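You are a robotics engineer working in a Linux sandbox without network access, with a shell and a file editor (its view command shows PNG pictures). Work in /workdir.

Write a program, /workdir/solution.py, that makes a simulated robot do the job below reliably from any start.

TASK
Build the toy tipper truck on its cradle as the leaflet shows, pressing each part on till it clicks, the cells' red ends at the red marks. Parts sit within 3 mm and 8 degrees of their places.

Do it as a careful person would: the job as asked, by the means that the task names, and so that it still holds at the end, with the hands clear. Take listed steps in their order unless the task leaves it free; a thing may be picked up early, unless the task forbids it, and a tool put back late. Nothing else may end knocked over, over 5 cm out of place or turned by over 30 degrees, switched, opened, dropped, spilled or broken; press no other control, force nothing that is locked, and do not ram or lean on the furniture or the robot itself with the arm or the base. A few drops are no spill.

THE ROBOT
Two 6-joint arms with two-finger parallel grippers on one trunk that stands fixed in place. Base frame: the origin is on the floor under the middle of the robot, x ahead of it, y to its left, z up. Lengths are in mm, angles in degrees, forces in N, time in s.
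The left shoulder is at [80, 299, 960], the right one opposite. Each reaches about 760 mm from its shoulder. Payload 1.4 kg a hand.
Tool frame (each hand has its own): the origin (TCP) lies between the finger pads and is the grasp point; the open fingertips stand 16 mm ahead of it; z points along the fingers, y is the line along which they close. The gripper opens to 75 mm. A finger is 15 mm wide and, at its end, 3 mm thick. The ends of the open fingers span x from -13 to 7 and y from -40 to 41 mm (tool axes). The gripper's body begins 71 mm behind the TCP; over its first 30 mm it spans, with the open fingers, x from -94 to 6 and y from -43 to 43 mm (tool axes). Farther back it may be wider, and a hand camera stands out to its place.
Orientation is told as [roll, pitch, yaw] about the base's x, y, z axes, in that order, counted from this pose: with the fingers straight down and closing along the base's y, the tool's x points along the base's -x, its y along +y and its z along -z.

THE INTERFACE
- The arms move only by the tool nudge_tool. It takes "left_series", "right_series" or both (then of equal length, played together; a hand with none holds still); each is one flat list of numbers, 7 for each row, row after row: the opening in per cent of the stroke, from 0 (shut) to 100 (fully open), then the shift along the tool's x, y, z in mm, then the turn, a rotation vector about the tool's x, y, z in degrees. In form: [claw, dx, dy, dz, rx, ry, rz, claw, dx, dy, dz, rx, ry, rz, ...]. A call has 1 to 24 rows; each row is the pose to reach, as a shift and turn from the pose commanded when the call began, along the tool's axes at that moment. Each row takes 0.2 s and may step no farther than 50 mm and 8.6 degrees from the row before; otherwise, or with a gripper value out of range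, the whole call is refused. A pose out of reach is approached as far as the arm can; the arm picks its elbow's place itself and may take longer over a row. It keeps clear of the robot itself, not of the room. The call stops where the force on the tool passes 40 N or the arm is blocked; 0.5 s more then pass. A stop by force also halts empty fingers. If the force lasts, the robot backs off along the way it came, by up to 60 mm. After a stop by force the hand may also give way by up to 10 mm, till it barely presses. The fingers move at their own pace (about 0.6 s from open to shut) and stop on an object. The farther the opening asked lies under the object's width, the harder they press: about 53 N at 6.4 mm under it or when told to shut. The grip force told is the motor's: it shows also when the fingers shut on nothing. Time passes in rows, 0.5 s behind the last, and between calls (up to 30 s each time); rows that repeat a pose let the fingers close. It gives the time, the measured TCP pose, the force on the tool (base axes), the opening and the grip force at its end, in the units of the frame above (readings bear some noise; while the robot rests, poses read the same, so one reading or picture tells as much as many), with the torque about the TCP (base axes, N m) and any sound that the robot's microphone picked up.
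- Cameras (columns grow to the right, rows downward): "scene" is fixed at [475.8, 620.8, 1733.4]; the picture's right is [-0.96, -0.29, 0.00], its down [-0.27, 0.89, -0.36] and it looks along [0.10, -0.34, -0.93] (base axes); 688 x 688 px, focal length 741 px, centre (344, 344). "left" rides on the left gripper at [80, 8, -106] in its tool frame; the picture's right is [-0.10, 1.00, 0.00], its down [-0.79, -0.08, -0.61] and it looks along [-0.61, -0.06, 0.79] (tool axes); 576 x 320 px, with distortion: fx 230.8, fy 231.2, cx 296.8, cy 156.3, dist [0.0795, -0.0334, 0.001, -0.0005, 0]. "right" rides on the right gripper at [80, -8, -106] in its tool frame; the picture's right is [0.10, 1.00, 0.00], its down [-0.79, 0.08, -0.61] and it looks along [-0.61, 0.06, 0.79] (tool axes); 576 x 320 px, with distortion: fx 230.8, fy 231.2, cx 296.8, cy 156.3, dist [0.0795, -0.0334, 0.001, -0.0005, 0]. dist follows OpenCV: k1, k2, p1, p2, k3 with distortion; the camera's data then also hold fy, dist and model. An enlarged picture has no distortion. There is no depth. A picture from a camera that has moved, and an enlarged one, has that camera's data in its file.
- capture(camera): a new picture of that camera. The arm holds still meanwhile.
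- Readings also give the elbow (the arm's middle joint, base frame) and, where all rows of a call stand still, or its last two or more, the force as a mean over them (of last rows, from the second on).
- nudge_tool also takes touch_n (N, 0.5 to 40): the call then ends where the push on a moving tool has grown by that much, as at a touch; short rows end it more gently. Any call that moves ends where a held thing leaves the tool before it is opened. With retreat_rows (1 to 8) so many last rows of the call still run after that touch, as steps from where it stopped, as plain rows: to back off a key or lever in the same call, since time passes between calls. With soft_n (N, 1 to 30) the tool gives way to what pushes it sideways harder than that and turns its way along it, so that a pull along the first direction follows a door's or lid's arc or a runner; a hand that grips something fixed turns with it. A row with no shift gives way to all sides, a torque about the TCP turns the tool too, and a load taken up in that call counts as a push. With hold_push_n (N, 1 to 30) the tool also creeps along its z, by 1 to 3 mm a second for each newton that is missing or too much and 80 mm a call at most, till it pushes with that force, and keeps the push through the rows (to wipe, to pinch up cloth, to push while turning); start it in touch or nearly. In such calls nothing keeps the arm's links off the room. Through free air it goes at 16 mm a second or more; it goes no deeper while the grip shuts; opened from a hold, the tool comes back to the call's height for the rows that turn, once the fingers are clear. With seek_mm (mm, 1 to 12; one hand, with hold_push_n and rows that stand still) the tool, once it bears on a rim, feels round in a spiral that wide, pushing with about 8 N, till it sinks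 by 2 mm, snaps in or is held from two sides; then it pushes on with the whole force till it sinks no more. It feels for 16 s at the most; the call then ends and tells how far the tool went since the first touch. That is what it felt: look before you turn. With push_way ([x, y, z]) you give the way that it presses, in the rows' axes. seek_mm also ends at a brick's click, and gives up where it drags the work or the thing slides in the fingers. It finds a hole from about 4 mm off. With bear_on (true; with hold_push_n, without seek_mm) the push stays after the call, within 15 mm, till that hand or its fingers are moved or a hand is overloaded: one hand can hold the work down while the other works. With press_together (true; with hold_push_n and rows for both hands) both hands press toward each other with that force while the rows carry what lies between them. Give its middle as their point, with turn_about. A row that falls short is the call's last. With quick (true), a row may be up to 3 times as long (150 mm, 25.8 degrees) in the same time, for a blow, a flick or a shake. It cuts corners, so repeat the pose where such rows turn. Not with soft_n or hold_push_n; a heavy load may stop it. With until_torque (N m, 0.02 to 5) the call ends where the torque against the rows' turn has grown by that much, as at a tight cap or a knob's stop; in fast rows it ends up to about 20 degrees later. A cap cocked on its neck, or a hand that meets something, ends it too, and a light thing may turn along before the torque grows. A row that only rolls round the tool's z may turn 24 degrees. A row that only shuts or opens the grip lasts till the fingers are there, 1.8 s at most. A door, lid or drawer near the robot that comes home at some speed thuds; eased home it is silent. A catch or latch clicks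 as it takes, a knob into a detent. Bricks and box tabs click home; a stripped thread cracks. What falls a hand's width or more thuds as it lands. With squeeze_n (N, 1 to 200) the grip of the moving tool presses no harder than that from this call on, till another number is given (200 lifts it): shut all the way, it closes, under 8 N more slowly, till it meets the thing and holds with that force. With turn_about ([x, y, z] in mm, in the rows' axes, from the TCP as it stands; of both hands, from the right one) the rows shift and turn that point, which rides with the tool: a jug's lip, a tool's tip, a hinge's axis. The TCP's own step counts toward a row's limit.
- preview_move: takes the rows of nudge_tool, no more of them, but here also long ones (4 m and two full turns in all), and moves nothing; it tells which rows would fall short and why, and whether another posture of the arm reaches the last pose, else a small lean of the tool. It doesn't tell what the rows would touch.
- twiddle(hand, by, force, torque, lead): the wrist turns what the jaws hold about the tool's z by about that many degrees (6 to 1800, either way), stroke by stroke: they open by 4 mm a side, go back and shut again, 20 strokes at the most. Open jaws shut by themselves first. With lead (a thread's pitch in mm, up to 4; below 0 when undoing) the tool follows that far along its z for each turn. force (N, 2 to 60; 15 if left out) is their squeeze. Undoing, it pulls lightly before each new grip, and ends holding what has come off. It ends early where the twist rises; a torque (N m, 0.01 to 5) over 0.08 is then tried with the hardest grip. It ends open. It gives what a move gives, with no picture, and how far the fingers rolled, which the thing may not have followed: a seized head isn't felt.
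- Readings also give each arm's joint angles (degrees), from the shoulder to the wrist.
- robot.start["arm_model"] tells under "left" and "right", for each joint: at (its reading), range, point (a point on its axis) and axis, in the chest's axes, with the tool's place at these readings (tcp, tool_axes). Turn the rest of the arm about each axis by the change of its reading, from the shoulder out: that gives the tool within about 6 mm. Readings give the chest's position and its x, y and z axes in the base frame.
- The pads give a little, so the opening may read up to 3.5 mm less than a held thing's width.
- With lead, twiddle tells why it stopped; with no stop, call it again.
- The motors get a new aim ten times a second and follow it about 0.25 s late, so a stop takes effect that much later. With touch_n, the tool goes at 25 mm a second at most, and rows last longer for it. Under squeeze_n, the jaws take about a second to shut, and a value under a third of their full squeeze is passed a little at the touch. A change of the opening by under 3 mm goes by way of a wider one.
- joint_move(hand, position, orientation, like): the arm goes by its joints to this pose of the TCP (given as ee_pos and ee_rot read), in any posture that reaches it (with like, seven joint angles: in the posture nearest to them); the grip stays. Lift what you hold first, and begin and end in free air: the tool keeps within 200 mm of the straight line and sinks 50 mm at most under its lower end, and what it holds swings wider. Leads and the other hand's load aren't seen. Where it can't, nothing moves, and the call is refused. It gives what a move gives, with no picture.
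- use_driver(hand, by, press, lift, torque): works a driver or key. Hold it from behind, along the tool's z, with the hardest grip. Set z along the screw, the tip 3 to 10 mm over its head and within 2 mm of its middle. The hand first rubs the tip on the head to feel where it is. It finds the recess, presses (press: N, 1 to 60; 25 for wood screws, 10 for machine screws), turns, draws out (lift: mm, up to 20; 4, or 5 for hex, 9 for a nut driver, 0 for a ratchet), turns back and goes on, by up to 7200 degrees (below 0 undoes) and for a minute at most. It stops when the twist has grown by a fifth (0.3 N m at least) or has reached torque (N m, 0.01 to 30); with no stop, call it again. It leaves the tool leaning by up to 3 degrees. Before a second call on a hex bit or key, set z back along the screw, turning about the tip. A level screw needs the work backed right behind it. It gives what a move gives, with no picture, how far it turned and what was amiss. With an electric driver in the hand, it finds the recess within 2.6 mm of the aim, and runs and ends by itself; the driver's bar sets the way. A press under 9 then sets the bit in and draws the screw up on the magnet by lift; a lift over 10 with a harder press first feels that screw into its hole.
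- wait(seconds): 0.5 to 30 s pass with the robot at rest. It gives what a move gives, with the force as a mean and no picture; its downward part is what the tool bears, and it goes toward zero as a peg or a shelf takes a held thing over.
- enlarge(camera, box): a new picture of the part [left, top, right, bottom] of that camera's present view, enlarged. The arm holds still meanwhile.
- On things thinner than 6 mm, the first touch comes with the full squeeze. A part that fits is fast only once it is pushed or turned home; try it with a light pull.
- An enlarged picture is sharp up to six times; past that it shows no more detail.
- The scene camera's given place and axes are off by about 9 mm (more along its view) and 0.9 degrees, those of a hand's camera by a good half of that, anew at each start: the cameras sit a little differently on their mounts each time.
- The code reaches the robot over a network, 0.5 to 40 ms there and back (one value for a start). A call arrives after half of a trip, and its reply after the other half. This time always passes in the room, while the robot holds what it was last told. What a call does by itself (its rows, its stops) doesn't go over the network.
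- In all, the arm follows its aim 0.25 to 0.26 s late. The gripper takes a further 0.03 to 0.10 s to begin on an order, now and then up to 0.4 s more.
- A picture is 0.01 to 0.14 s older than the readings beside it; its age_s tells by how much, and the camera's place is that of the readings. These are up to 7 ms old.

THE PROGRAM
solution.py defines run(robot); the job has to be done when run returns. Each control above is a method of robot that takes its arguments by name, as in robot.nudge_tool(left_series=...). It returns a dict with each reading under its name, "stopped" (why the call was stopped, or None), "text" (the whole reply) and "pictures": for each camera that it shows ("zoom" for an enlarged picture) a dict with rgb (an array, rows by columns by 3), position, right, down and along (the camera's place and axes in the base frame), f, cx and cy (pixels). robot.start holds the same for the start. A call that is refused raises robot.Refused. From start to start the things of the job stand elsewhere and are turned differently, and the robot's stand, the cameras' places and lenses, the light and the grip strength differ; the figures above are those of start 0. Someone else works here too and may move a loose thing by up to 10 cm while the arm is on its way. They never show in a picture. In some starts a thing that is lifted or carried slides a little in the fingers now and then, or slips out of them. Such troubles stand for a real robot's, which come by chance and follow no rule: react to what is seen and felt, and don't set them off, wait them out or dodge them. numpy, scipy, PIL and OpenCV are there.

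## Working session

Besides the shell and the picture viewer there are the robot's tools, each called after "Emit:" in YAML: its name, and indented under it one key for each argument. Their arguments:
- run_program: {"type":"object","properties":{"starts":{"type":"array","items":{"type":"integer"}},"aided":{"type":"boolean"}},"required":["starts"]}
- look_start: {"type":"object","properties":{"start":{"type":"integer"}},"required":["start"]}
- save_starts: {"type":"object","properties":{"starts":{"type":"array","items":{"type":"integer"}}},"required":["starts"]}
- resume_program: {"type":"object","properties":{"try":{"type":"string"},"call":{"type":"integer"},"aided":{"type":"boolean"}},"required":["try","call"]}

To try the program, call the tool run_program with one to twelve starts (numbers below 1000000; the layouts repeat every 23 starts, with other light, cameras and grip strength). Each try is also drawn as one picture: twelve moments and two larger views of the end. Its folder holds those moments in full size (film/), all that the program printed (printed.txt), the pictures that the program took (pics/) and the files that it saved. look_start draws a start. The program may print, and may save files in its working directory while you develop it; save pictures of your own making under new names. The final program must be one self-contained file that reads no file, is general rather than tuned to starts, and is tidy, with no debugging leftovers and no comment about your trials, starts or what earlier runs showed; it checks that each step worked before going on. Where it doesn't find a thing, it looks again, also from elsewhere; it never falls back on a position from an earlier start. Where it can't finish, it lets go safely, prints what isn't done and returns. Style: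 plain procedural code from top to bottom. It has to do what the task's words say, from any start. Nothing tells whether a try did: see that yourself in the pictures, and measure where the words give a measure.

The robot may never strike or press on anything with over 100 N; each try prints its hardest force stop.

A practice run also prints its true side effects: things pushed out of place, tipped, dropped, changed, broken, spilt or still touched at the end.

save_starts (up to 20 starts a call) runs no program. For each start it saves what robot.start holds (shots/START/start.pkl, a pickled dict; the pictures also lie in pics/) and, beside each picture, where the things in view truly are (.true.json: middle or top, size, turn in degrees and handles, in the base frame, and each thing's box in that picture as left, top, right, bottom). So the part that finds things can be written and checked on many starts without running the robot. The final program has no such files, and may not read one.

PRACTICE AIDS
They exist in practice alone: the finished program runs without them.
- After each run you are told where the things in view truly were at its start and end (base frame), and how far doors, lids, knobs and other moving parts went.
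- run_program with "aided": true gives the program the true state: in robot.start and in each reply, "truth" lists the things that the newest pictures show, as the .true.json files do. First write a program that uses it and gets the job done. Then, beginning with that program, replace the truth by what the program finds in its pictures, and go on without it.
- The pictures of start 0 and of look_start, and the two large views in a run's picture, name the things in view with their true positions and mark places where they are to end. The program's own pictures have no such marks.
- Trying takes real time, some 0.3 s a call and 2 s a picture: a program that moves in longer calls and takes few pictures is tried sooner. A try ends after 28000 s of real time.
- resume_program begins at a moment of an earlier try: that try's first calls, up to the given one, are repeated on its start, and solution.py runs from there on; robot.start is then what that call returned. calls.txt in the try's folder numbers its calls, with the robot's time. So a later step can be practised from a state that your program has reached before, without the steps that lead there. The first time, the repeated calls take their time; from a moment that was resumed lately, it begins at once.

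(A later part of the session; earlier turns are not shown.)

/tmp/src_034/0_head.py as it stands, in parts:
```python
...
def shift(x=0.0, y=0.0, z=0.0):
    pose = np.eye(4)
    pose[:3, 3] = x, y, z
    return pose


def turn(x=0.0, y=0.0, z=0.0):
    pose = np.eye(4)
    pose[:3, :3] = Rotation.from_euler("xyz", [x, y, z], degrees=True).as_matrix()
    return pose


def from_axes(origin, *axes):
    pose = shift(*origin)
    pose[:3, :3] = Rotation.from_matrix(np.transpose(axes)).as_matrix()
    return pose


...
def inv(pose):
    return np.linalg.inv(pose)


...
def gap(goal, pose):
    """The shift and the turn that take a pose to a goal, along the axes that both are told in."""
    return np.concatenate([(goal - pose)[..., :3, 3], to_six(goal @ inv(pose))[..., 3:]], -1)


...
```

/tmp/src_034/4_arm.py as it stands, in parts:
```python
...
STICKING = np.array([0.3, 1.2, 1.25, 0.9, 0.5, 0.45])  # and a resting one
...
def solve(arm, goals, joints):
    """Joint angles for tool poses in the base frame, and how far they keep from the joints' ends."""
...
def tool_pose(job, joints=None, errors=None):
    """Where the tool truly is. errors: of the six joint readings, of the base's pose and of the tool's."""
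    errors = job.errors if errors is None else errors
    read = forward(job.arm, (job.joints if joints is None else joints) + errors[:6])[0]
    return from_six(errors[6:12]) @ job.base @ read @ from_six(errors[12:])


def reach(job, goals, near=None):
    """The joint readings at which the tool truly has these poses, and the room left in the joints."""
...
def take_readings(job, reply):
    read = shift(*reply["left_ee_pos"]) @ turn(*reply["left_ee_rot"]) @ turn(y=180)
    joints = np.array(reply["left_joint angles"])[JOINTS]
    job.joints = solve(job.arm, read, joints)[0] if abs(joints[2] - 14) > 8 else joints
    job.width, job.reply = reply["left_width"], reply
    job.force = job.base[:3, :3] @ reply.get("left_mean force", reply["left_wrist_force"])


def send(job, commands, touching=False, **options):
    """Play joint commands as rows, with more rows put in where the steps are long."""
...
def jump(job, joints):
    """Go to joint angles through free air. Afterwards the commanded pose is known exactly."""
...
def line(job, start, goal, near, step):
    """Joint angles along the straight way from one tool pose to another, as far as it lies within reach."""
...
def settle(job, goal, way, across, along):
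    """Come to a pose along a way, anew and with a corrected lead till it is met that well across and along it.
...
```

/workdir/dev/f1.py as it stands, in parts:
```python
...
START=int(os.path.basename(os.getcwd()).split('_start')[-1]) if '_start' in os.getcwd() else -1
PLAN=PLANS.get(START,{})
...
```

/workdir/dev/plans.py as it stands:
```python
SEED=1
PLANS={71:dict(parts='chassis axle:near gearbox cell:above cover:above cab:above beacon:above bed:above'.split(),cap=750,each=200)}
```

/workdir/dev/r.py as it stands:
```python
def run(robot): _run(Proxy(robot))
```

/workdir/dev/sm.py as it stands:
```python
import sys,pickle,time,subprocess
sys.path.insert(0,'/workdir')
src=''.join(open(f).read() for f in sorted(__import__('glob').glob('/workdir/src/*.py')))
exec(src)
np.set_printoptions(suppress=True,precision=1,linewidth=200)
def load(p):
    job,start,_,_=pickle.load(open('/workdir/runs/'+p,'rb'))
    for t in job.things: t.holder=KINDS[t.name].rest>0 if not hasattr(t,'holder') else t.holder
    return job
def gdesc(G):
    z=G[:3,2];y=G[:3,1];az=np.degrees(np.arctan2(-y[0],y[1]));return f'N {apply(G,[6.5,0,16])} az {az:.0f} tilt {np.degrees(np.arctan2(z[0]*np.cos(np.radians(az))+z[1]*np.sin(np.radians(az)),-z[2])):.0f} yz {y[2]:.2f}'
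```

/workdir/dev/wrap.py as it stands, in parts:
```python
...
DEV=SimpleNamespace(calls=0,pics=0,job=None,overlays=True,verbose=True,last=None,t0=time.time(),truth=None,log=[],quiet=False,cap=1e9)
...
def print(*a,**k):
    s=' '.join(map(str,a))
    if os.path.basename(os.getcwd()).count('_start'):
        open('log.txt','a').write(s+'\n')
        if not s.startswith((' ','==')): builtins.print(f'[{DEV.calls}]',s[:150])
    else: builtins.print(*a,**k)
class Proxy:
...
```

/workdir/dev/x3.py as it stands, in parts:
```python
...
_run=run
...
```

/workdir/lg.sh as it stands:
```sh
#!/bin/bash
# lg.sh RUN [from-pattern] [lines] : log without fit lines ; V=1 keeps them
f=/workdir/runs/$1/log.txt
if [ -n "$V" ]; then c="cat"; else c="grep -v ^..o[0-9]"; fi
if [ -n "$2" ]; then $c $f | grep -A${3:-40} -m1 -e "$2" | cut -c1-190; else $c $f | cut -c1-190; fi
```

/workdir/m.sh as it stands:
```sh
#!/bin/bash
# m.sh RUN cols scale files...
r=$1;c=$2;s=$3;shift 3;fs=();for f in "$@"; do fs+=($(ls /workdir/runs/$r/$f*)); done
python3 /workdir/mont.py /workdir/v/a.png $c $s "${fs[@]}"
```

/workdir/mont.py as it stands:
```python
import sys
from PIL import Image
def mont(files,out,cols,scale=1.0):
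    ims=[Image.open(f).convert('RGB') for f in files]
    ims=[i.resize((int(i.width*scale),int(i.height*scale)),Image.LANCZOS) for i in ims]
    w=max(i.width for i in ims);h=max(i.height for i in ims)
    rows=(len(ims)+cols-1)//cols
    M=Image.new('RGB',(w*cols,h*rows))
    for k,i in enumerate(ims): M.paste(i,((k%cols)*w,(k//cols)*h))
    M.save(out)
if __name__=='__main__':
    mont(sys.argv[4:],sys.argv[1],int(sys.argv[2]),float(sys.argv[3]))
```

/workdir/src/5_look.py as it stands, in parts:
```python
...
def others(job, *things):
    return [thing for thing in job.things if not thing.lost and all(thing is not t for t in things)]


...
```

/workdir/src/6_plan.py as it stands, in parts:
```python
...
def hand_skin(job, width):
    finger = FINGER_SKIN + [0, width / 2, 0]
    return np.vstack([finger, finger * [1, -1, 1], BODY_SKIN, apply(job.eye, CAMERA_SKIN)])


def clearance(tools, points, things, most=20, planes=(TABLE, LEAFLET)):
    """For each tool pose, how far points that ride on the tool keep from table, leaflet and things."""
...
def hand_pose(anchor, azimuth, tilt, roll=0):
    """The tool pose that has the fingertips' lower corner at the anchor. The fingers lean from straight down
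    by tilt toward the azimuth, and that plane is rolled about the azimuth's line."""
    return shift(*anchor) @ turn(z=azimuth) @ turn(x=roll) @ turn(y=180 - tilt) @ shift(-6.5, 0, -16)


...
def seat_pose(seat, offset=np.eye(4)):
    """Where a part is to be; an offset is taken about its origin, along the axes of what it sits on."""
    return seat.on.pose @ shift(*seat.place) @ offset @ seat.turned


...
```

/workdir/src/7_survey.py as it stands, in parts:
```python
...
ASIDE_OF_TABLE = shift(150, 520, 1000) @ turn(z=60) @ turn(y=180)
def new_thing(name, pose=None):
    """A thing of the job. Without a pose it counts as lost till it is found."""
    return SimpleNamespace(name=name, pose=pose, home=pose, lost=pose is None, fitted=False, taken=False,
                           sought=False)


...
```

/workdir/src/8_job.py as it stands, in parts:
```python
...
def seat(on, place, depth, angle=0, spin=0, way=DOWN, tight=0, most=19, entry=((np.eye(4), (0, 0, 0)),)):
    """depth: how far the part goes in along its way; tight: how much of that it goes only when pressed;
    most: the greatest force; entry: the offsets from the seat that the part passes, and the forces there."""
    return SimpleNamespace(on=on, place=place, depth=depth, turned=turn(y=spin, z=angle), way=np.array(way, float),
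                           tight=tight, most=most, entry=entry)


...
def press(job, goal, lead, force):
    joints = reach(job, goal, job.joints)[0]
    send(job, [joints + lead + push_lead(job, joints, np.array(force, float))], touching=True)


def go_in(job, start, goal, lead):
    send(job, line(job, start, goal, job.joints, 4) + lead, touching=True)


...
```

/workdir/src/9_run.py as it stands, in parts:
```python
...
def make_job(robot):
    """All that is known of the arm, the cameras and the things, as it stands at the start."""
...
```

View /workdir/v/a.png

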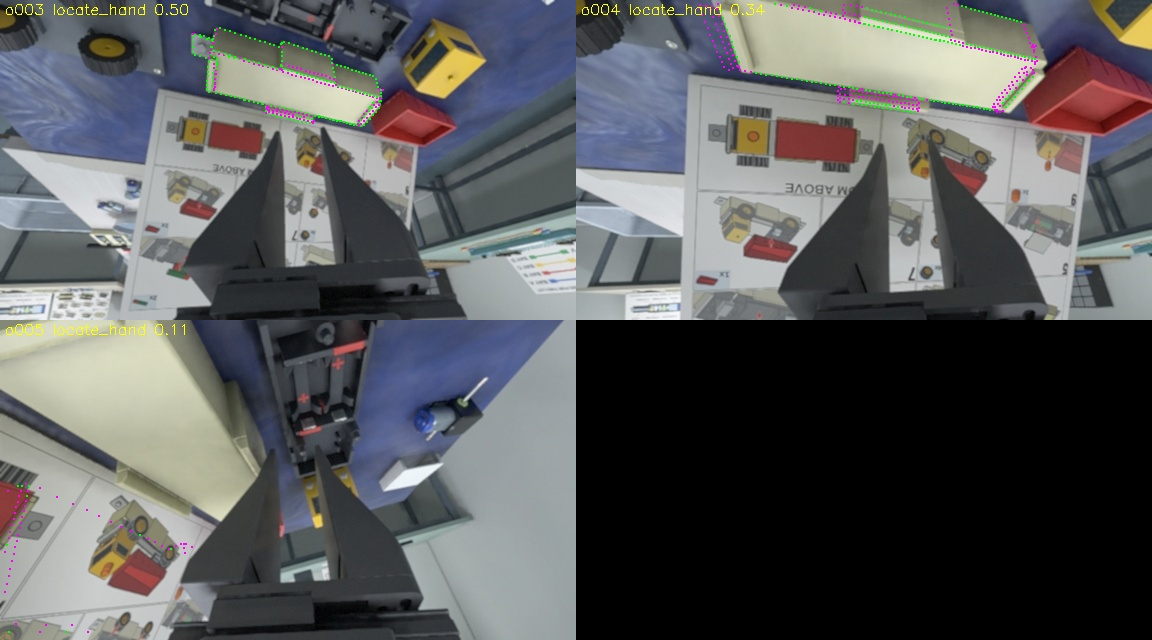

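```bash
cd /workdir; cat > /tmp/a.py <<'E'
exec(open('/workdir/dev/sm.py').read())
import json,glob
WB0=shift(601,175.8,748)@turn(z=-135)
for r in ('035_start4','035_start2'):
  for f in sorted(glob.glob(f'/workdir/runs/{r}/pics/*zoom.json'))[:26]:
    d=json.load(open(f))
    P=inv(WB0)@from_axes(*(np.array(d[k]) for k in ("position","right","down","along")))
    if P[2,3]<600: print(f[-13:],P[:3,3],P[:3,2]*100,d.get('age_s'),d['f'])
E
python3 /tmp/a.py; V=1 ./lg.sh 035_start2 calibrate_eye 6; cat runs/035_start4/calls.txt | sed -n 22,42p; V=1 ./lg.sh 035_start4 | head -3
```

```text
032_zoom.json [  13.6 -164.6  205.4] [  6.3  97.6 -20.8] 0.026 581.2
034_zoom.json [  13.6 -164.7  205.4] [  6.3  97.6 -20.8] 0.014 619.9
037_zoom.json [  13.6 -164.7  205.4] [  6.3  97.6 -20.8] 0.026 640.8
040_zoom.json [  68.4 -183.2  257. ] [-27.6  74.4 -60.9] 0.02 241.0
044_zoom.json [  24.3 -120.1  187.3] [-21.3  83.2 -51.3] 0.039 263.7
049_zoom.json [137.3 -82.   83. ] [-81.2 -13.1 -56.9] 0.043 237.0
033_zoom.json [  29.6 -138.2  183.9] [  3.4  97.6 -21.4] 0.046 564.0
035_zoom.json [  29.4 -138.5  183.9] [  3.3  97.6 -21.4] 0.044 609.5
037_zoom.json [  29.5 -138.4  183.9] [  3.4  97.6 -21.4] 0.029 624.6
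041_zoom.json [  82.8 -152.4  234. ] [-30.3  73.3 -60.8] 0.041 257.8
045_zoom.json [  24.1 -122.8  181.6] [-21.6  88.1 -42.1] 0.044 298.1
049_zoom.json [ 93.1 -14.9 165.9] [-94.4   8.7 -32. ] 0.022 237.0
054_zoom.json [  -6.2 -155.1  140.8] [ 33.5  92.4 -18.6] 0.049 314.3
065_zoom.json [ 170.8 -108.3  130.8] [-88.2  13.8 -45. ] 0.054 343.0
070_zoom.json [ 172.7 -111.6   83.3] [-87.7  11.8 -46.6] 0.023 297.6
073_zoom.json [ 172.3 -111.4  109.5] [-87.5  11.6 -47. ] 0.041 334.7
  o002 calibrate_eye share 0.53 n 1607 d [-8.1 -3.3 13.4  0.1  0.3  0. ] 2.2s
  o003 locate_hand share 0.51 n 408 d [-17.   -7.    8.6   2.1  -1.3  -3. ] 1.1s
  o004 locate_hand share 0.57 n 515 d [-0.5  0.8  1.4 -0.4  0.1  0.3] 0.5s
  o005 locate_hand share 0.53 n 217 d [ 1.6  0.4 -0.7 -0.3  0.   0. ] 0.4s
  o006 locate_hand share 0.56 n 527 d [ 0.8  0.6  0.8 -0.1 -0.3 -0. ] 0.6s
== CK ready call 40 clock 101.5 real 323
 choose_grip[44] chassis at [ 11.6 -91.9  17. ] h -3 up [0. 0. 1.]: N [50. -0.  8.] az 180 tilt 26 lie None 
22 76.0 s nudge_tool
23 76.0 s enlarge
24 77.0 s nudge_tool
25 77.1 s enlarge
26 78.1 s nudge_tool
27 78.2 s enlarge
28 82.4 s nudge_tool
29 83.1 s joint_move
30 83.2 s enlarge
31 86.8 s nudge_tool
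32 87.5 s joint_move
33 87.6 s enlarge
34 92.4 s nudge_tool
35 94.5 s nudge_tool
36 95.3 s joint_move
37 95.3 s enlarge
38 101.3 s nudge_tool
39 106.0 s nudge_tool
40 107.6 s nudge_tool
41 108.3 s joint_move
  o001 find_cradle share 0.48 n 847 d [-1.3  1.6  6.8  0.   0.   0. ] 4.6s
 spot cell 1.69 [ 173.1 -161.8] h -0
 spot cell 1.75 [ 173.  -123.3] h 0
```

```bash
cd /workdir; python3 mont.py v/a.png 3 0.75 runs/035_start4/film/07_73s.png runs/035_start4/film/08_83s.png runs/035_start4/film/09_92s.png
```

```text
(no output)
```

View /workdir/v/a.png

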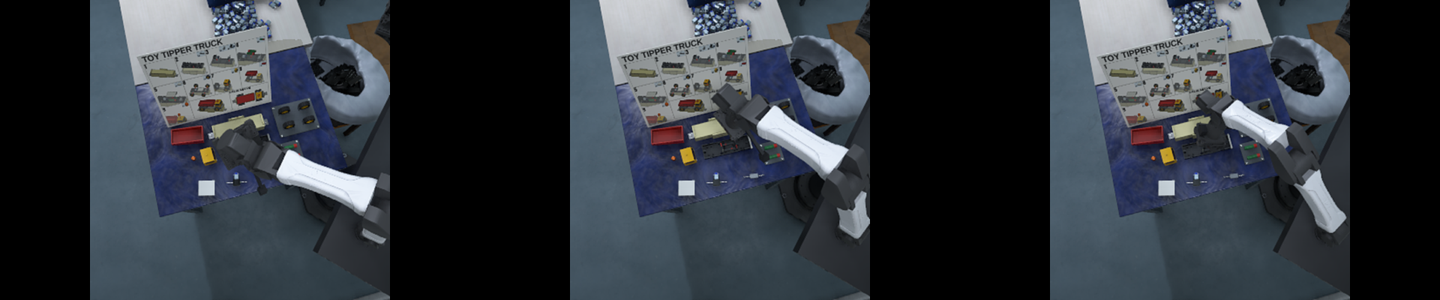

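```bash
cd /workdir; python3 /tmp/wh.py 035 034 033 032 031 030 | sort -s -k1,1 | cut -c1-230
```

```text
farF  31/3  t24 e47 F3(0.6 -3.6 0.2|6) *snap F6(1.4 -7.8 -0.8|7)
farF  31/5  t24 e46 F3(-0.2 -4.4 -1.1|5) *snap F6(0. -6.1 -1.4|8)
farF  31/9  t24 e48 F3(0.2 -9. -0.6|5) *snap F6(-0.1 -4. -1.2|7)
farF  33/28 t28 e49
farF  33/28 t28 e48
farF  33/9  t24 e57 in(-0.5 0.2 0.5) F3(0.1 -7.5 -0.7|5) *snap F6(0.4 -4.5 -1.1|6)
farF  34/1  t24 e50 in(-0.3 0.7 1.1) F3(0.3 -3.1 -0.8|2) *snap F6(0.8 -6.3 -0.5|7)
farF  34/51 t32 e60
farF  34/51 t32 e59 in(0.3 0.3 0.1) F3(-0.1 -4.4 -0.8|4) *snap F6(-0.3 -3.8 -0.8|8)
farF  35/10 t24 e44 in(0.4 0.7 0.9) F3(-0.4 -8. -0.2|5) *snap F6(0.7 -4.8 -0.4|6)
farF  35/11 t24 e54 in(-1.4 1.1 1.4) F3(-0.7 -1.3 -0.2|2) *snap F6(-0.4 -7.4 -1.3|5)
farF  35/2  t24 e47 in(-1.1 2.2 3.4) F3(0.1 -9.1 1.|1) *snap F6(0. -3.9 1.5|8)
farF  35/6  t24 e48 in(-0.9 0.7 1.2) F3(-0.9 -1.5 0.7|6) *snap F6(0.3 -7.9 -0.4|8)
farF  35/7  t24 e48 in(-1.1 1.2 1.3) F3(-0.6 -2.1 -0.2|4) *snap F6(0.2 -7.8 -0.8|6)
farF  35/8  t24 e53 in(0. 1.5 2.4) F3(-1.1 -0.6 3.7|5) *snap F6(-1.5 -8.6 1.4|5)
farR  31/3  t40 e44 F3(-2. -3. -0.8|5) F6(-2.5 -5.8 2.5|3) *snap F10(-2.4 -7.7 1.3|10)
farR  31/5  t40 e41 F3(-1.9 -1.5 2.6|5)
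farR  31/5  t40 e42 F3(-1.6 -0.3 1.3|6) F6(-2. -0.4 0.1|6) F10(-2.1 -0.4 0.4|12) F14(-2.4 -0.8 0.8|12)
farR  31/5  t40 e42 F3(-0.7 -1.6 2.5|0) F6(-1.6 -0.7 4.4|8)
farR  31/5  t40 e45
farR  31/5  t40 e43
farR  31/5  t40 e44 F3(-1.8 -0.2 1.5|4) F6(-2.5 -0.1 1.4|10) F10(-2.4 -0.8 -1.6|10) F14(-2.9 -0.3 -2.6|14)
farR  31/5  t40 e45 F3(-0.7 -1.2 2.1|3) F6(-1.6 -0.6 3.8|10) F0(0.7 -2. -0.7|1)
farR  31/5  t40 e46 F3(-0.9 -1.2 -0.1|3) F6(-2.2 -5.5 2.1|7) *snap F10(-1.5 -5.2 -2.1|11)
farR  31/9  t40 e43 F3(-1.5 -5.9 2.5|2) F6(-2.8 -3. 4.|4) *snap *pop
farR  33/9  t40 e44 in(-0.4 1.9 3.3) F3(-1.2 -5.7 0.9|0) *snap F6(-2.7 -4.9 3.1|8)
farR  34/1  t40 e48 in(-0.4 1.1 2.) F3(-2.1 -2.1 1.4|4) *snap F6(-3. -6.7 0.1|5)
farR  34/51 t40 e43
farR  35/10 t40 e40 in(-0.8 1.2 3.7) F3(-2.4 -1.7 5.3|4) F6(-3.2 -0. 6.3|8) OUT 9.7
farR  35/10 t40 e40 in(-0.3 1.3 2.8) F3(-1. -0.2 3.9|6) F6(-1.6 0.1 3.9|5) OUT 9.6
farR  35/10 t40 e40 in(0.5 0.6 0.8) F3(-1.1 -1.1 1.|7) F6(-2.3 -6.4 1.1|6) *snap F10(-2.4 -5.4 1.3|11)
farR  35/11 t32 e40 in(-0.5 1.3 1.1) F3(-1.7 -4.1 -0.2|4) F6(-2.1 -3.7 3.4|7) F10(-2.8 -5.6 4.9|7) F14(-3.7 -8.7 6.6|10) OUT 3.9
farR  35/2  t40 e39 in(0.8 0.7 0.6) F3(-1.7 -4.1 0.2|5) F6(-2.7 -5.3 3.|3) *snap F10(-2.5 -7.1 1.9|10)
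farR  35/6  t32 e61 in(0.4 -1.5 0.4) F3(-0.5 6.2 2.1|1) *snap F6(-0.8 1.6 1.4|9)
farR  35/6  t48 e45 in(2. 5.7 2.5) F3(0.4 -3.1 5.|0) F6(0.1 0.5 7.7|6) OUT 11.9
farR  35/6  t48 e50 in(2. 4.4 3.6) F3(1. -0.8 6.6|4) F6(-0.1 0. 8.4|5) OUT 13.1 in(0. -0.8 6.9) F0(1.4 -0.8 5.1|1)
farR  35/7  t40 e43 in(-0.6 0.3 1.7) F3(-1.4 -1.2 2.1|2) F6(-3. -0.3 3.|7) OUT 7.6
farR  35/7  t40 e42 in(0.5 1.6 0.7) F3(-0.7 -2.9 -0.1|0) F6(-3.5 -2.9 0.2|7) F10(-3.1 -4.1 2.4|10) *snap, pop F14(-3.7 -9.2 0.5|14) OUT 0.8
farR  35/8  t44 e46 in(-1.3 1. 3.3) F3(-3.2 -0.3 4.7|5) F6(-4.3 0.1 5.3|8) OUT 10.1
farR  35/8  t44 e58 in(0.6 1.7 0.8) F3(-1. -3. -1.7|3) *snap F6(-2.3 -7.1 -1.9|6)
nearF 31/3  t36 e105 F3(-0.1 5.3 1.8|3) *snap F6(0.4 1.9 0.8|7)
nearF 31/5  t36 e103 F3(0.3 5.6 0.2|2) *snap F6(0.5 1.6 0.5|9)
nearF 31/9  t36 e105 F3(2.2 4. 1.6|3) *snap F6(1.5 2.7 1.4|7)
nearF 33/28 t32 e98 in(-0.2 -0.3 0.6) F3(0.1 7.1 1.8|2) *snap F6(1. 3.3 2.4|10)
nearF 33/9  t36 e105 in(1.1 -2.1 -0.3) F3(2. 7.3 1.5|0) *snap F6(2.2 1.3 2.2|7)
nearF 34/1  t36 e105 in(0.2 -0.9 0.) F3(0.9 6.2 1.|3) *snap F6(1.3 1.7 1.4|9)
nearF 34/51 t32 e98 in(0.5 -0.4 -0.2) *snap F3(0.7 7.3 3.3|2)
nearF 35/10 t36 e103 in(-0.6 -1.4 -0.7) F3(0.4 5.7 0.8|1) *snap F6(0.6 2.5 0.8|8)
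nearF 35/11 t36 e107 in(-0.3 -1. -1.) F3(0.6 0.6 0.3|2) *snap F6(1.3 7.5 3.1|4)
nearF 35/2  t36 e103 in(0.1 -0.5 -0.3) F3(1.3 6.4 1.6|3) *snap F6(0.6 1.7 1.4|9)
nearF 35/6  t36 e100 in(0.7 -1.6 0.8) F3(0.8 6.4 1.7|2) *snap F6(0.8 2.8 1.5|8)
nearF 35/7  t36 e104 in(0.2 -0.1 0.2) F3(0.4 4.9 0.9|2) *snap F6(0.9 1.8 0.4|9)
nearF 35/8  t36 e105 in(0.4 -0.7 -0.8) F3(1. 0.4 0.|4) *snap F6(1.1 6.5 1.3|6)
nearR 31/1  t32 e71 F3(-0.5 7.2 2.5|1) *snap F6(0.3 1.8 1.8|7)
nearR 31/3  t32 e69 F3(-0. 7.2 0.8|2) *snap F6(-0.2 3. 0.9|8)
nearR 31/5  t32 e65 F3(1.9 -0.6 -1.1|6) F6(2.2 -0. -1.|6) F10(2.7 -0.2 -0.9|12) F14(2.8 0.1 -0.5|16)
nearR 31/5  t32 e66 F3(1. 6.3 0.7|1) *snap F6(0.7 2. 1.5|7)
nearR 31/9  t32 e68 F3(-0.4 0.9 0.9|6) *snap F6(-0.4 6.7 2.1|3)
nearR 33/1  t32 e70 in(0.5 -2.3 -1.2) F3(-0.1 1.4 0.5|4) *snap F6(-0.5 7.4 2.7|4)
nearR 33/28 t32 e67
nearR 33/28 t32 e65 in(16.5 -9.7 -18.9) F3(14.4 4.4 -18.7|0) F6(15.5 -0.1 -18.8|7) in(-0.4 -1. -1.5) F0(0.5 -3.1 -4.2|1)
nearR 33/9  t32 e68 in(0.5 -1.1 -1.2) F3(0.7 0.1 -0.6|5) F6(1.1 0. -0.1|8) OUT 8.4 *snap
nearR 34/1  t32 e70 in(0.7 -1.7 -1.1) F3(0.3 0.5 0.7|4) F6(0.3 -0. 1.2|8) OUT 7.9 *snap
nearR 34/51 t32 e67
nearR 34/51 t32 e67
nearR 34/51 t32 e67 in(-0.7 0.1 0.3) F3(0. 8. 2.1|2) *snap F6(0.4 4. 2.5|7)
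nearR 35/10 t32 e67 in(0.3 -0.3 -0.2) F3(0.1 6.6 0.8|4) *snap F6(-0.2 2.8 1.6|9)
nearR 35/11 t32 e71 in(0.4 -1.3 -0.4) F3(-0.3 1. 0.7|5) *snap F6(0.4 6.7 2.1|7)
nearR 35/2  t32 e66 in(0. -1. -0.8) F3(0.1 6.3 0.8|3) *snap F6(-0.4 2. 1.3|8)
nearR 35/7  t32 e68 in(-0. -1.3 -0.1) F3(0.9 6.7 1.3|2) *snap F6(0.8 2.3 1.8|9)
nearR 35/8  t32 e70 in(0.1 -0.4 -0.5) F3(0.2 7.9 2.5|3) *snap F6(1.3 3.3 2.5|6)
```

```bash
cd /workdir; ls runs/035_start2/ck*; cat > /tmp/a.py <<'E'
exec(open('/workdir/dev/sm.py').read())
job=load('035_start2/ck_wheel3.pkl');job.robot=None
ch=[t for t in job.things if t.name=='chassis'][0]
w=[t for t in job.things if t.name=='wheel' and not t.fitted][0]
print([ (t.pose[:3,3],t.fitted) for t in job.things if t.name=='wheel'])
for spin in (0,-7,-14,-21,-28,-35,-45):
  S=seat(ch,(-62,37,10),10,180,spin,(0,-1,0),tight=8,most=14)
  for tilt in (24,32,40):
    out=f'spin {spin} tilt {tilt}:'
    for back,h in ((4,-5),(0,-5),(-3,-5),(-5.5,-5),(0,-2),(-3,-2),(-5.5,-2)):
        G=turn(z=-90)@hand_pose((-back,0,h),0,tilt)
        T=seat_pose(S)@G
        q,room=reach(job,T)
        c=clearance(T[None],hand_skin(job,47),others(job,w),8)[0]
        out+=f' | e{q[2]:.0f} r{room:.0f} c{c:.1f}'
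    print(out)
print(gdesc(T),q)
E
python3 /tmp/a.py; grep -h "choose_grip.*wheel" runs/035_start{2,6,8,10,11}/log.txt | cut -c1-150
```

```text
runs/035_start2/ck_axle1.pkl
runs/035_start2/ck_beacon1.pkl
runs/035_start2/ck_bed1.pkl
runs/035_start2/ck_cab1.pkl
runs/035_start2/ck_cell1.pkl
runs/035_start2/ck_cell2.pkl
runs/035_start2/ck_chassis1.pkl
runs/035_start2/ck_cover1.pkl
runs/035_start2/ck_gearbox1.pkl
runs/035_start2/ck_ready.pkl
runs/035_start2/ck_wheel1.pkl
runs/035_start2/ck_wheel2.pkl
runs/035_start2/ck_wheel3.pkl
runs/035_start2/ck_wheel4.pkl
[(array([-62.5, -36.2,  50. ]), True), (array([270.7,  19.5,  27.5]), False), (array([60.2, 36.6, 50. ]), True), (array([ 59.5, -37.4,  50.6]), True)]
spin 0 tilt 24: | e146 r-99 c0.2 | e129 r-99 c3.9 | e130 r-99 c6.4 | e130 r-99 c8.0 | e130 r-99 c4.9 | e131 r-99 c7.6 | e131 r-99 c8.0
spin 0 tilt 32: | e18 r-99 c-0.9 | e18 r-99 c2.1 | e18 r-99 c3.9 | e18 r-99 c6.1 | e18 r-99 c3.1 | e18 r-99 c5.6 | e18 r-99 c7.7
spin 0 tilt 40: | e40 r18 c-1.3 | e37 r15 c0.5 | e34 r12 c1.3 | e32 r9 c3.5 | e36 r14 c1.1 | e34 r11 c3.6 | e31 r9 c5.2
spin -7 tilt 24: | e18 r-99 c1.4 | e18 r-99 c4.4 | e18 r-99 c5.6 | e18 r-99 c7.4 | e18 r-99 c4.9 | e18 r-99 c6.9 | e18 r-99 c8.0
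spin -7 tilt 32: | e27 r5 c0.4 | e19 r-4 c2.3 | e18 r-99 c3.2 | e18 r-99 c2.5 | e18 r-99 c2.9 | e18 r-99 c4.8 | e18 r-99 c5.5
spin -7 tilt 40: | e53 r31 c-0.7 | e51 r29 c-0.0 | e50 r28 c0.2 | e48 r26 c2.3 | e51 r29 c1.6 | e50 r28 c1.7 | e48 r26 c3.3
spin -14 tilt 24: | e18 r-99 c-0.1 | e18 r-99 c3.3 | e18 r-99 c3.8 | e18 r-99 c5.5 | e18 r-99 c3.7 | e18 r-99 c5.1 | e18 r-99 c6.9
spin -14 tilt 32: | e47 r25 c-1.1 | e44 r22 c1.1 | e42 r20 c3.0 | e40 r18 c2.8 | e44 r22 c1.4 | e42 r20 c3.7 | e40 r18 c3.5
spin -14 tilt 40: | e63 r41 c-1.3 | e62 r39 c-0.4 | e60 r38 c-0.3 | e59 r37 c0.6 | e62 r39 c-0.2 | e60 r38 c0.0 | e59 r37 c2.2
spin -21 tilt 24: | e36 r14 c-1.4 | e32 r10 c0.4 | e28 r6 c1.8 | e24 r2 c1.8 | e33 r10 c1.9 | e29 r6 c2.9 | e24 r2 c4.6
spin -21 tilt 32: | e58 r36 c-1.2 | e56 r34 c-0.9 | e55 r32 c-0.9 | e53 r31 c-0.9 | e56 r34 c0.1 | e55 r32 c1.0 | e53 r31 c0.9
spin -21 tilt 40: | e71 r49 c-1.3 | e70 r47 c-1.3 | e69 r46 c-1.3 | e68 r45 c-0.4 | e70 r48 c-1.1 | e69 r46 c-0.8 | e68 r46 c-0.8
spin -28 tilt 24: | e50 r28 c-1.4 | e48 r26 c-0.6 | e46 r24 c-0.9 | e44 r22 c-1.1 | e48 r26 c-1.4 | e46 r24 c-0.8 | e44 r22 c-0.8
spin -28 tilt 32: | e67 r44 c-1.2 | e65 r43 c-1.4 | e64 r41 c-0.7 | e62 r40 c-1.6 | e65 r43 c-1.2 | e64 r42 c-1.7 | e63 r40 c-0.9
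spin -28 tilt 40: | e78 r56 c-1.2 | e76 r54 c-1.3 | e75 r53 c-1.3 | e74 r52 c-1.1 | e77 r54 c-1.3 | e76 r53 c-1.7 | e75 r52 c-0.5
spin -35 tilt 24: | e60 r38 c-1.4 | e58 r36 c-2.3 | e56 r34 c-1.5 | e55 r33 c-1.1 | e58 r36 c-1.1 | e57 r34 c-0.9 | e55 r33 c-1.1
spin -35 tilt 32: | e73 r51 c-2.9 | e72 r50 c-1.4 | e71 r48 c-1.4 | e70 r47 c-3.2 | e72 r50 c-1.4 | e71 r49 c-1.7 | e70 r48 c-2.2
spin -35 tilt 40: | e83 r61 c-5.3 | e82 r60 c-4.2 | e81 r59 c-4.2 | e80 r58 c-2.4 | e82 r60 c-3.2 | e81 r59 c-2.9 | e80 r58 c-1.3
spin -45 tilt 24: | e70 r47 c-5.4 | e68 r46 c-6.1 | e66 r44 c-4.4 | e65 r43 c-6.5 | e68 r46 c-5.3 | e67 r45 c-4.5 | e66 r43 c-5.0
spin -45 tilt 32: | e81 r59 c-4.3 | e79 r57 c-5.3 | e78 r56 c-4.9 | e77 r55 c-5.5 | e80 r58 c-4.9 | e79 r57 c-5.7 | e78 r56 c-5.9
spin -45 tilt 40: | e89 r63 c-5.2 | e88 r63 c-4.5 | e87 r62 c-3.9 | e86 r62 c-6.1 | e88 r63 c-5.0 | e87 r63 c-3.5 | e87 r62 c-5.2
N [-63.1  43.3  47.9] az 89 tilt 49 yz 0.70 [ 15.3  54.5  86.7 -18.1  96.7 -52.7]
 choose_grip[314] wheel at [189.5 -41.2  27.5] h -1 up [0. 0. 1.]: N [-0. -4. -5.] az 90 tilt 32 lie None 
 choose_grip[350] wheel at [270.4 -41.2  27.5] h -0 up [0. 0. 1.]: N [-0. -4. -5.] az 90 tilt 36 lie None 
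 choose_grip[387] wheel at [189.6  19.3  27.5] h 0 up [0. 0. 1.]: N [-0. -4. -5.] az 90 tilt 28 lie (0, 0) 
 choose_grip[392] wheel at [187.9  19.8  27.5] h -180 up [ 0. -0.  1.]: N [ 0. -3. -5.] az -90 tilt 24 lie None 
 choose_grip[431] wheel at [270.7  19.4  27.5] h 0 up [0. 0. 1.]: N [-0. -4. -5.] az 90 tilt 28 lie (0, 0) 
 choose_grip[436] wheel at [271.7  18.7  27.5] h 180 up [ 0. -0.  1.]: N [ 0.  -5.5 -5. ] az -90 tilt 40 lie None 
 choose_grip[372] wheel at [189.8 -40.6  27.5] h 0 up [0. 0. 1.]: N [-0. -4. -5.] az 90 tilt 32 lie None 
 choose_grip[403] wheel at [270.7 -40.7  27.5] h -0 up [0. 0. 1.]: N [-0. -4. -5.] az 90 tilt 36 lie None 
 choose_grip[436] wheel at [189.6  19.4  27.5] h 1 up [0. 0. 1.]: N [-0. -4. -5.] az 90 tilt 28 lie (0, 0) 12s
 choose_grip[441] wheel at [187.7  20.1  27.5] h -180 up [ 0. -0.  1.]: N [ 0. -3. -5.] az -90 tilt 24 lie None 
 choose_grip[479] wheel at [270.3  19.5  27.5] h 1 up [0. 0. 1.]: N [-0. -4. -5.] az 90 tilt 28 lie (0, 0) 
 choose_grip[484] wheel at [273.3  22.   27.5] h 179 up [-0. -0.  1.]: N [ 0. -8. -5.] az -90 tilt 48 lie None 
 choose_grip[534] wheel at [188.2 -33.3  27.5] h -180 up [-0.  0.  1.]: N [ 0.  -5.5 -5. ] az -90 tilt 48 lie None 
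 choose_grip[594] wheel at [188.2 -33.3  27.5] h -180 up [-0.  0.  1.]: N [ 0.  -5.5 -5. ] az -90 tilt 48 lie None 
 choose_grip[665] wheel at [188.2 -33.3  27.5] h -180 up [-0.  0.  1.]: N [ 0.  -5.5 -5. ] az -90 tilt 48 lie None 
 choose_grip[336] wheel at [189.1 -40.9  27.5] h 0 up [0. 0. 1.]: N [-0. -4. -5.] az 90 tilt 32 lie None 
 choose_grip[372] wheel at [269.7 -41.   27.5] h 0 up [0. 0. 1.]: N [-0. -4. -5.] az 90 tilt 36 lie None 
 choose_grip[404] wheel at [188.9  19.3  27.5] h 0 up [0. 0. 1.]: N [-0. -4. -5.] az 90 tilt 28 lie (0, 0) 
 choose_grip[409] wheel at [188.   17.6  27.5] h -180 up [-0. -0.  1.]: N [ 0. -3. -5.] az -90 tilt 24 lie None 
 choose_grip[454] wheel at [269.4  19.2  27.5] h 0 up [0. 0. 1.]: N [-0. -4. -5.] az 90 tilt 28 lie (0, 0) 8s
 choose_grip[459] wheel at [270.5  17.3  27.5] h -180 up [ 0. -0.  1.]: N [ 0. -8. -5.] az -90 tilt 44 lie None 
 choose_grip[530] wheel at [272.   16.1  27.5] h 180 up [ 0. -0.  1.]: N [ 0. -8. -5.] az -90 tilt 44 lie None 
 choose_grip[319] wheel at [187.6 -41.9  27.5] h 1 up [0. 0. 1.]: N [-0. -4. -5.] az 90 tilt 32 lie None 
 choose_grip[351] wheel at [267.4 -41.8  27.5] h 1 up [0. 0. 1.]: N [-0. -4. -5.] az 90 tilt 36 lie None 
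 choose_grip[386] wheel at [188.1  19.6  27.5] h -178 up [0. 0. 1.]: N [ 0. -3. -5.] az -90 tilt 24 lie None 
 choose_grip[419] wheel at [268.4  19.7  27.5] h 2 up [0. 0. 1.]: N [-0. -4. -5.] az 90 tilt 28 lie (0, 0) 
 choose_grip[424] wheel at [271.   19.6  27.5] h -180 up [ 0. -0.  1.]: N [ 0.  -5.5 -5. ] az -90 tilt 40 lie None 
 choose_grip[348] wheel at [188.8 -41.3  27.5] h 0 up [0. 0. 1.]: N [-0. -4. -5.] az 90 tilt 32 lie None 
 choose_grip[384] wheel at [269.2 -41.3  27.5] h 0 up [0. 0. 1.]: N [-0. -4. -5.] az 90 tilt 36 lie None 
 choose_grip[417] wheel at [188.8  19.3  27.5] h 1 up [0. 0. 1.]: N [-0. -4. -5.] az 90 tilt 28 lie (0, 0) 
 choose_grip[422] wheel at [189.   20.4  27.5] h -180 up [ 0. -0.  1.]: N [ 0. -3. -5.] az -90 tilt 24 lie None 
 choose_grip[459] wheel at [269.2  19.3  27.5] h 1 up [0. 0. 1.]: N [-0. -4. -5.] az 90 tilt 28 lie (0, 0) 
 choose_grip[464] wheel at [272.2  24.2  27.5] h -180 up [ 0. -0.  1.]: N [ 0. -3. -5.] az -90 tilt 32 lie None 
 choose_grip[510] wheel at [-61.7  40.5  49.4] h 177 up [0.2 0.  1. ]: N [ 0. -3. -5.] az -90 tilt 32 lie None 
 choose_grip[514] wheel at [-59.4  42.2  49.4] h -3 up [-0.3 -0.   1. ]: N [ 0.  3. -5.] az 90 tilt 28 lie (0, 0) 
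 choose_grip[561] wheel at [  37.  -173.9   22. ] h 132 up [0. 0. 1.]: N [ 0.  -5.5 -5. ] az -90 tilt 40 lie None 
 choose_grip[569] wheel at [  33.8 -174.8   22. ] h -47 up [0. 0. 1.]: N [ 0.  -5.5 -5. ] az -90 tilt 40 lie None 
 choose_grip[597] wheel at [  37.8 -172.6   22. ] h 133 up [0. 0. 1.]: N [ 0.  -5.5 -5. ] az -90 tilt 40 lie None 
 choose_grip[601] wheel at [  33.4 -174.7   22. ] h -47 up [0. 0. 1.]: N [ 0.  -5.5 -5. ] az -90 tilt 40 lie None 
 choose_grip[631] wheel at [  37.7 -172.5   22. ] h 133 up [0. 0. 1.]: N [ 0.  -5.5 -5. ] az -90 tilt 40 lie None 
 choose_grip[635] wheel at [  33.3 -174.6   22. ] h -47 up [0. 0. 1.]: N [ 0.  -5.5 -5. ] az -90 tilt 40 lie None 
 choose_grip[665] wheel at [  37.9 -172.5   22. ] h 133 up [0. 0. 1.]: N [ 0.  -5.5 -5. ] az -90 tilt 40 lie None 
 choose_grip[669] wheel at [  33.6 -174.7   22. ] h -47 up [0. 0. 1.]: N [ 0.  -5.5 -5. ] az -90 tilt 40 lie None 
```

```bash
cd /workdir; V=1 ./lg.sh 035_start11 'choose_grip\[510' 60
```

```text
 choose_grip[510] wheel at [-61.7  40.5  49.4] h 177 up [0.2 0.  1. ]: N [ 0. -3. -5.] az -90 tilt 32 lie None 
  o232 locate share 0.67 n 125 d [ 2.3  1.8 -0.9  0.   1.6 -0.4] 0.8s
 grasp[514] False width 53.4  
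 choose_grip[514] wheel at [-59.4  42.2  49.4] h -3 up [-0.3 -0.   1. ]: N [ 0.  3. -5.] az 90 tilt 28 lie (0, 0) 
  o233 locate share 0.54 n 145 d [ 0.7 -0.5 -1.  -0.1 -0.5  0. ] 1.6s
  o234 locate share 0.49 n 134 d [ 1.5  0.1 -1.8 -0.1  2.4  0.7] 1.0s
  o235 locate share 0.52 n 125 d [-0.7 -1.3 -2.5  0.4  0.9  0.9] 2.1s
  o236 locate share 0.49 n 131 d [ 1.9  0.9 -2.1  0.4 -0.8 -0.4] 1.0s
  o237 locate share 0.53 n 121 d [-2.1 -0.9 -2.9 -0.   1.1  0.1] 1.4s
 grasp[547] True width 42.2 in hand [3.7 0.  1.4 0.  0.5 0. ] q [ 12.7  64.9  47.6  31.3  88.7 -33.6] 99s
  o238 locate share 0.26 n 299 d [ 0.  -0.2 -0.2 -0.2 -0.   0.1] 0.7s
  o239 locate share 0.29 n 300 d [ 0.1 -0.9 -0.  -0.8  0.   0.2] 1.0s
  o240 locate share 0.46 n 324 d [ 0.4  0.4 -0.1  0.3 -0.4  0.1] 0.5s
  o241 locate share 0.47 n 325 d [ 0.5  0.5 -0.   0.3 -0.7  0.2] 0.8s
 go_in[557] off [-2.7  0.4 -0.4] 
 press[558] F [ 0.  0. -2.] off [-1.1 -0.7 -2.4 -0.1  0.6  0.2] read [-0.9  0.1  4.2] 
 set_down[561] (0, 0) tool N [  31.1 -179.5   61.1] az -138 tilt 30 40s
 choose_grip[561] wheel at [  37.  -173.9   22. ] h 132 up [0. 0. 1.]: N [ 0.  -5.5 -5. ] az -90 tilt 40 lie None 
  o242 locate share 0.52 n 233 d [-3.1 -0.8  0.2  0.3 -0.3  1.3] 1.1s
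 grasp[569] False width 60.3  15s
 choose_grip[569] wheel at [  33.8 -174.8   22. ] h -47 up [0. 0. 1.]: N [ 0.  -5.5 -5. ] az -90 tilt 40 lie None 
  o243 locate share 0.56 n 230 d [ 1.5  0.1 -0.9  0.1 -0.2 -0.6] 1.7s
  o244 locate share 0.28 n 211 d [-1.5 -2.  -2.5 -0.1  0.1  0.3] 1.6s
wheel: the wheel isn't where it was
 changes [20905, 1724, 518]
 spot_fallen[588] ['1.01 [  31. -175.   22.] [0. 0. 1.]', '0.98 [  31. -175.   22.] [0. 0. 1.]']
 spot_fallen[589] ['0.64 [281.  17.  29.] [-0.   0.6  0.8]', '0.57 [243.  17.  29.] [0.  0.6 0.8]']
  o245 locate_hand share 0.09 n 598 d [ 0.5 -0.4 -1.2 -0.3 -0.1 -0.3] 1.0s
 look_over N [  81.9 -144.1  106.2] az 80 tilt -14
 spot_fallen[596] ['0.42 [ 45. -74.  22.] [0. 0. 1.]', '0.39 [ 44. -72.  22.] [0. 0. 1.]']
  o0 second 0.91 [  38. -173.   22.] [0. 0. 1.] h 133
  o0 second 0.88 [  38. -173.   22.] [0. 0. 1.] h -47
  o0 second 0.88 [  38. -173.   22.] [0. 0. 1.] h -47
  o0 second 0.59 [124. -38.  25.] [0.  0.5 0.9] h 3
  o0 second 0.83 [137. -29.  27.] [0.  0.3 0.9] h -90
  o0 second 0.72 [ 126. -167.   26.] [0.  0.3 1. ] h -92
  o0 second 0.37 [130. -22.  27.] [-0.1  0.6  0.8] h -102
  o0 second 0.45 [ 106. -163.   23.] [-0.   0.4  0.9] h -96
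  o0 second 0.89 [ 45. -74.  22.] [0. 0. 1.] h -87
  o0 second 0.93 [ 44. -67.  22.] [0. 0. 1.] h 94
  o0 second 0.22 [ 76. -54.  86.] [0.  0.3 0.9] h 2
  o0 second -0.18 [-13.  -8.  88.] [-0.   0.7  0.7] h -12
  o0 second 0.71 [ 46. -67.  57.] [-0.  0.  1.] h 95
  o0 second -0.14 [-30.  -1.  85.] [0.  0.7 0.8] h -12
 make_sure[596] 1.93 [  38. -173.   22.] up [0. 0. 1.] 72s
  SEEK[596] wheel lost False at [  37.8 -172.6   22. ] up [0. 0. 1.] h 133 218s TRUE [((30.0, -175.0, 22.0), 133, 90), ((37.0, -43.0, 54.0), 92, 91), ((112.0, -41.0, 56.0), 92, 89), ((116.0,
== CK seek597 call 597 clock 1130.0 real 2249
 choose_grip[597] wheel at [  37.8 -172.6   22. ] h 133 up [0. 0. 1.]: N [ 0.  -5.5 -5. ] az -90 tilt 40 lie None 
  o246 locate share 0.52 n 234 d [-4.3 -2.1 -0.   0.2 -0.3  0.3] 1.2s
 grasp[601] False width 60.0  
 choose_grip[601] wheel at [  33.4 -174.7   22. ] h -47 up [0. 0. 1.]: N [ 0.  -5.5 -5. ] az -90 tilt 40 lie None 
  o247 locate share 0.53 n 230 d [ 2.  -0.1 -1.1  0.  -0.1 -0.7] 1.4s
  o248 locate share 0.31 n 213 d [-0.5 -0.8 -2.1  0.2 -0.4  0.2] 0.8s
  o249 locate_hand share 0.00 n 0 d [0. 0. 0. 0. 0. 0.] 0.1s
wheel: the wheel isn't where it was
 changes [20927, 1734, 514]
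 spot_fallen[622] ['1.01 [  31. -175.   22.] [0. 0. 1.]', '1.00 [  31. -175.   22.] [0. 0. 1.]']
 spot_fallen[623] ['0.63 [282.  14.  28.] [-0.   0.6  0.8]', '0.59 [243.  17.  29.] [0.  0.6 0.8]']
  o250 locate_hand share 0.08 n 667 d [ 3.8 -2.2 -5.8 -1.2 -0.7 -0.7] 1.4s
 look_over N [  82.7 -145.1  105.4] az 80 tilt -14
 spot_fallen[630] ['0.42 [109. -13.  25.] [0. 0. 1.]', '0.39 [ 44. -77.  22.] [0. 0. 1.]']
```

```bash
cd /workdir; ./m.sh 035_start11 2 1 o232 o233 o242 o243 o244 o246
```

```text
(no output)
```

View /workdir/v/a.png

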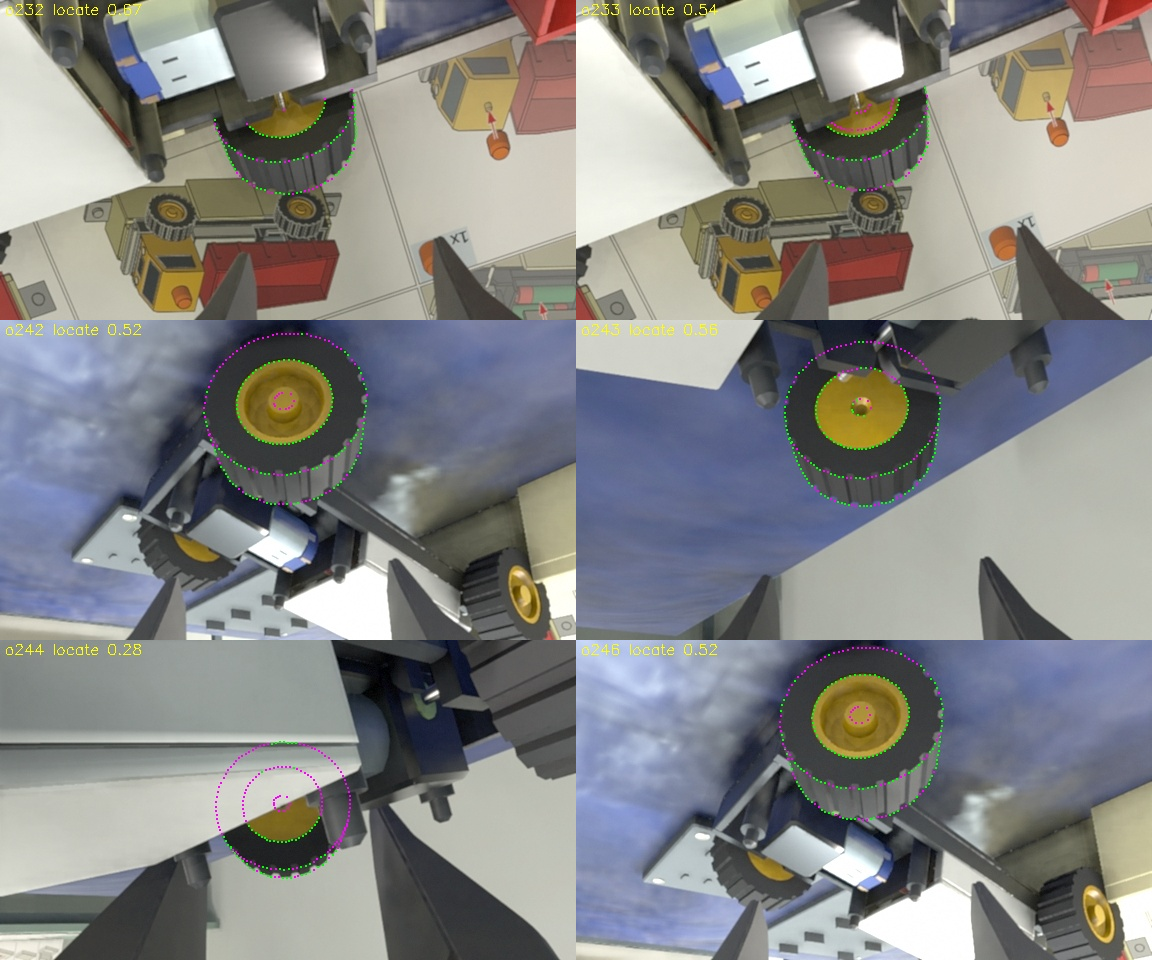

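```bash
cd /workdir; cat build.py; cat > dev/e1.py <<'E'
def come(job,goal,way,lead,back=12,step=7):
    path = line(job, shift(*-way * back) @ goal, goal, job.joints, step)
    motion = path[-1] - path[0]
    sense = np.where(abs(motion) > 0.1, np.sign(motion), 1)
    run_up = path[0] - sense * (2.4 * STICKING - abs(motion)).clip(0)
    send(job, np.vstack([path[0], run_up, run_up, path[0], path]) + lead)
def airtest(robot):
    job=make_job(Proxy(robot));job.base=inv(WB0);take_readings(job,robot.start)
    job.robot.joint_move(hand="right", position=[260, -250, 1020], orientation=[0, 0, 0],like=robot.start["right_joint angles"])
    ch=new_thing('chassis',shift(-12,18,100));way=np.array([0,-1.,0])
    G=turn(z=-90)@hand_pose((5.5,0,-5),0,40)
    for spin in (0,-7,-14):
        T=seat_pose(seat(ch,(-62,37,10),10,180,spin))@G
        at=lambda d:shift(0,d,0)@T
        jump(job,reach(job,shift(z=20)@at(22))[0])
        err=lambda d:-gap(at(d),tool_pose(job))[:3]
        for rep in range(2):
            n=DEV.calls;lead=settle(job,at(15),way,0.8,3.5);s=f'sp{spin} e{job.joints[2]:.0f} n{DEV.calls-n} set{err(15)}'
            go_in(job,at(15),at(8),lead);s+=f' S0{err(8)}'
            for d,back in ((8,12),(8,12),(8,19),(2,12),(2,25)):
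                come(job,at(d),way,lead,back);s+=f' c{d}/{back}{err(d)}'
            print(' '+s)
            come(job,at(8),way,lead,12);s=f'   {err(8)}'
            for F in (1.5,3):
                press(job,at(8),lead,F*way);s+=f' F{F}{err(8)}'
            print(s)
    jump(job, solve(job.arm, ASIDE_OF_TABLE, job.joints)[0])
_travel=travel
def travel(job,goal):
    _travel(job,goal)
    if START==4: print(f' travel[{DEV.calls}] goal {goal} got {job.joints} read {job.reply["left_joint angles"]} errors {job.errors}')
DEV.verbose=True
def run(robot):
    if START==4: PLAN['parts']=[];_run(Proxy(robot))
    else: DEV.verbose=False;airtest(robot)
E
python3 build.py dev/x3.py dev/plans.py dev/f1.py dev/r.py dev/e1.py; cp -r src /tmp/src_035
```

```text
import sys,glob
src=''.join(open(f).read() for f in sorted(glob.glob('/workdir/src/*.py')))
if len(sys.argv)>1:
    src+='\n\n'+open('/workdir/dev/wrap.py').read()+'\n'
    for a in sys.argv[1:]: src+=(open(a).read() if a.endswith('.py') else a)+'\n'
open('/workdir/solution.py','w').write(src.rstrip()+'\n')
compile(src,'s','exec')
```

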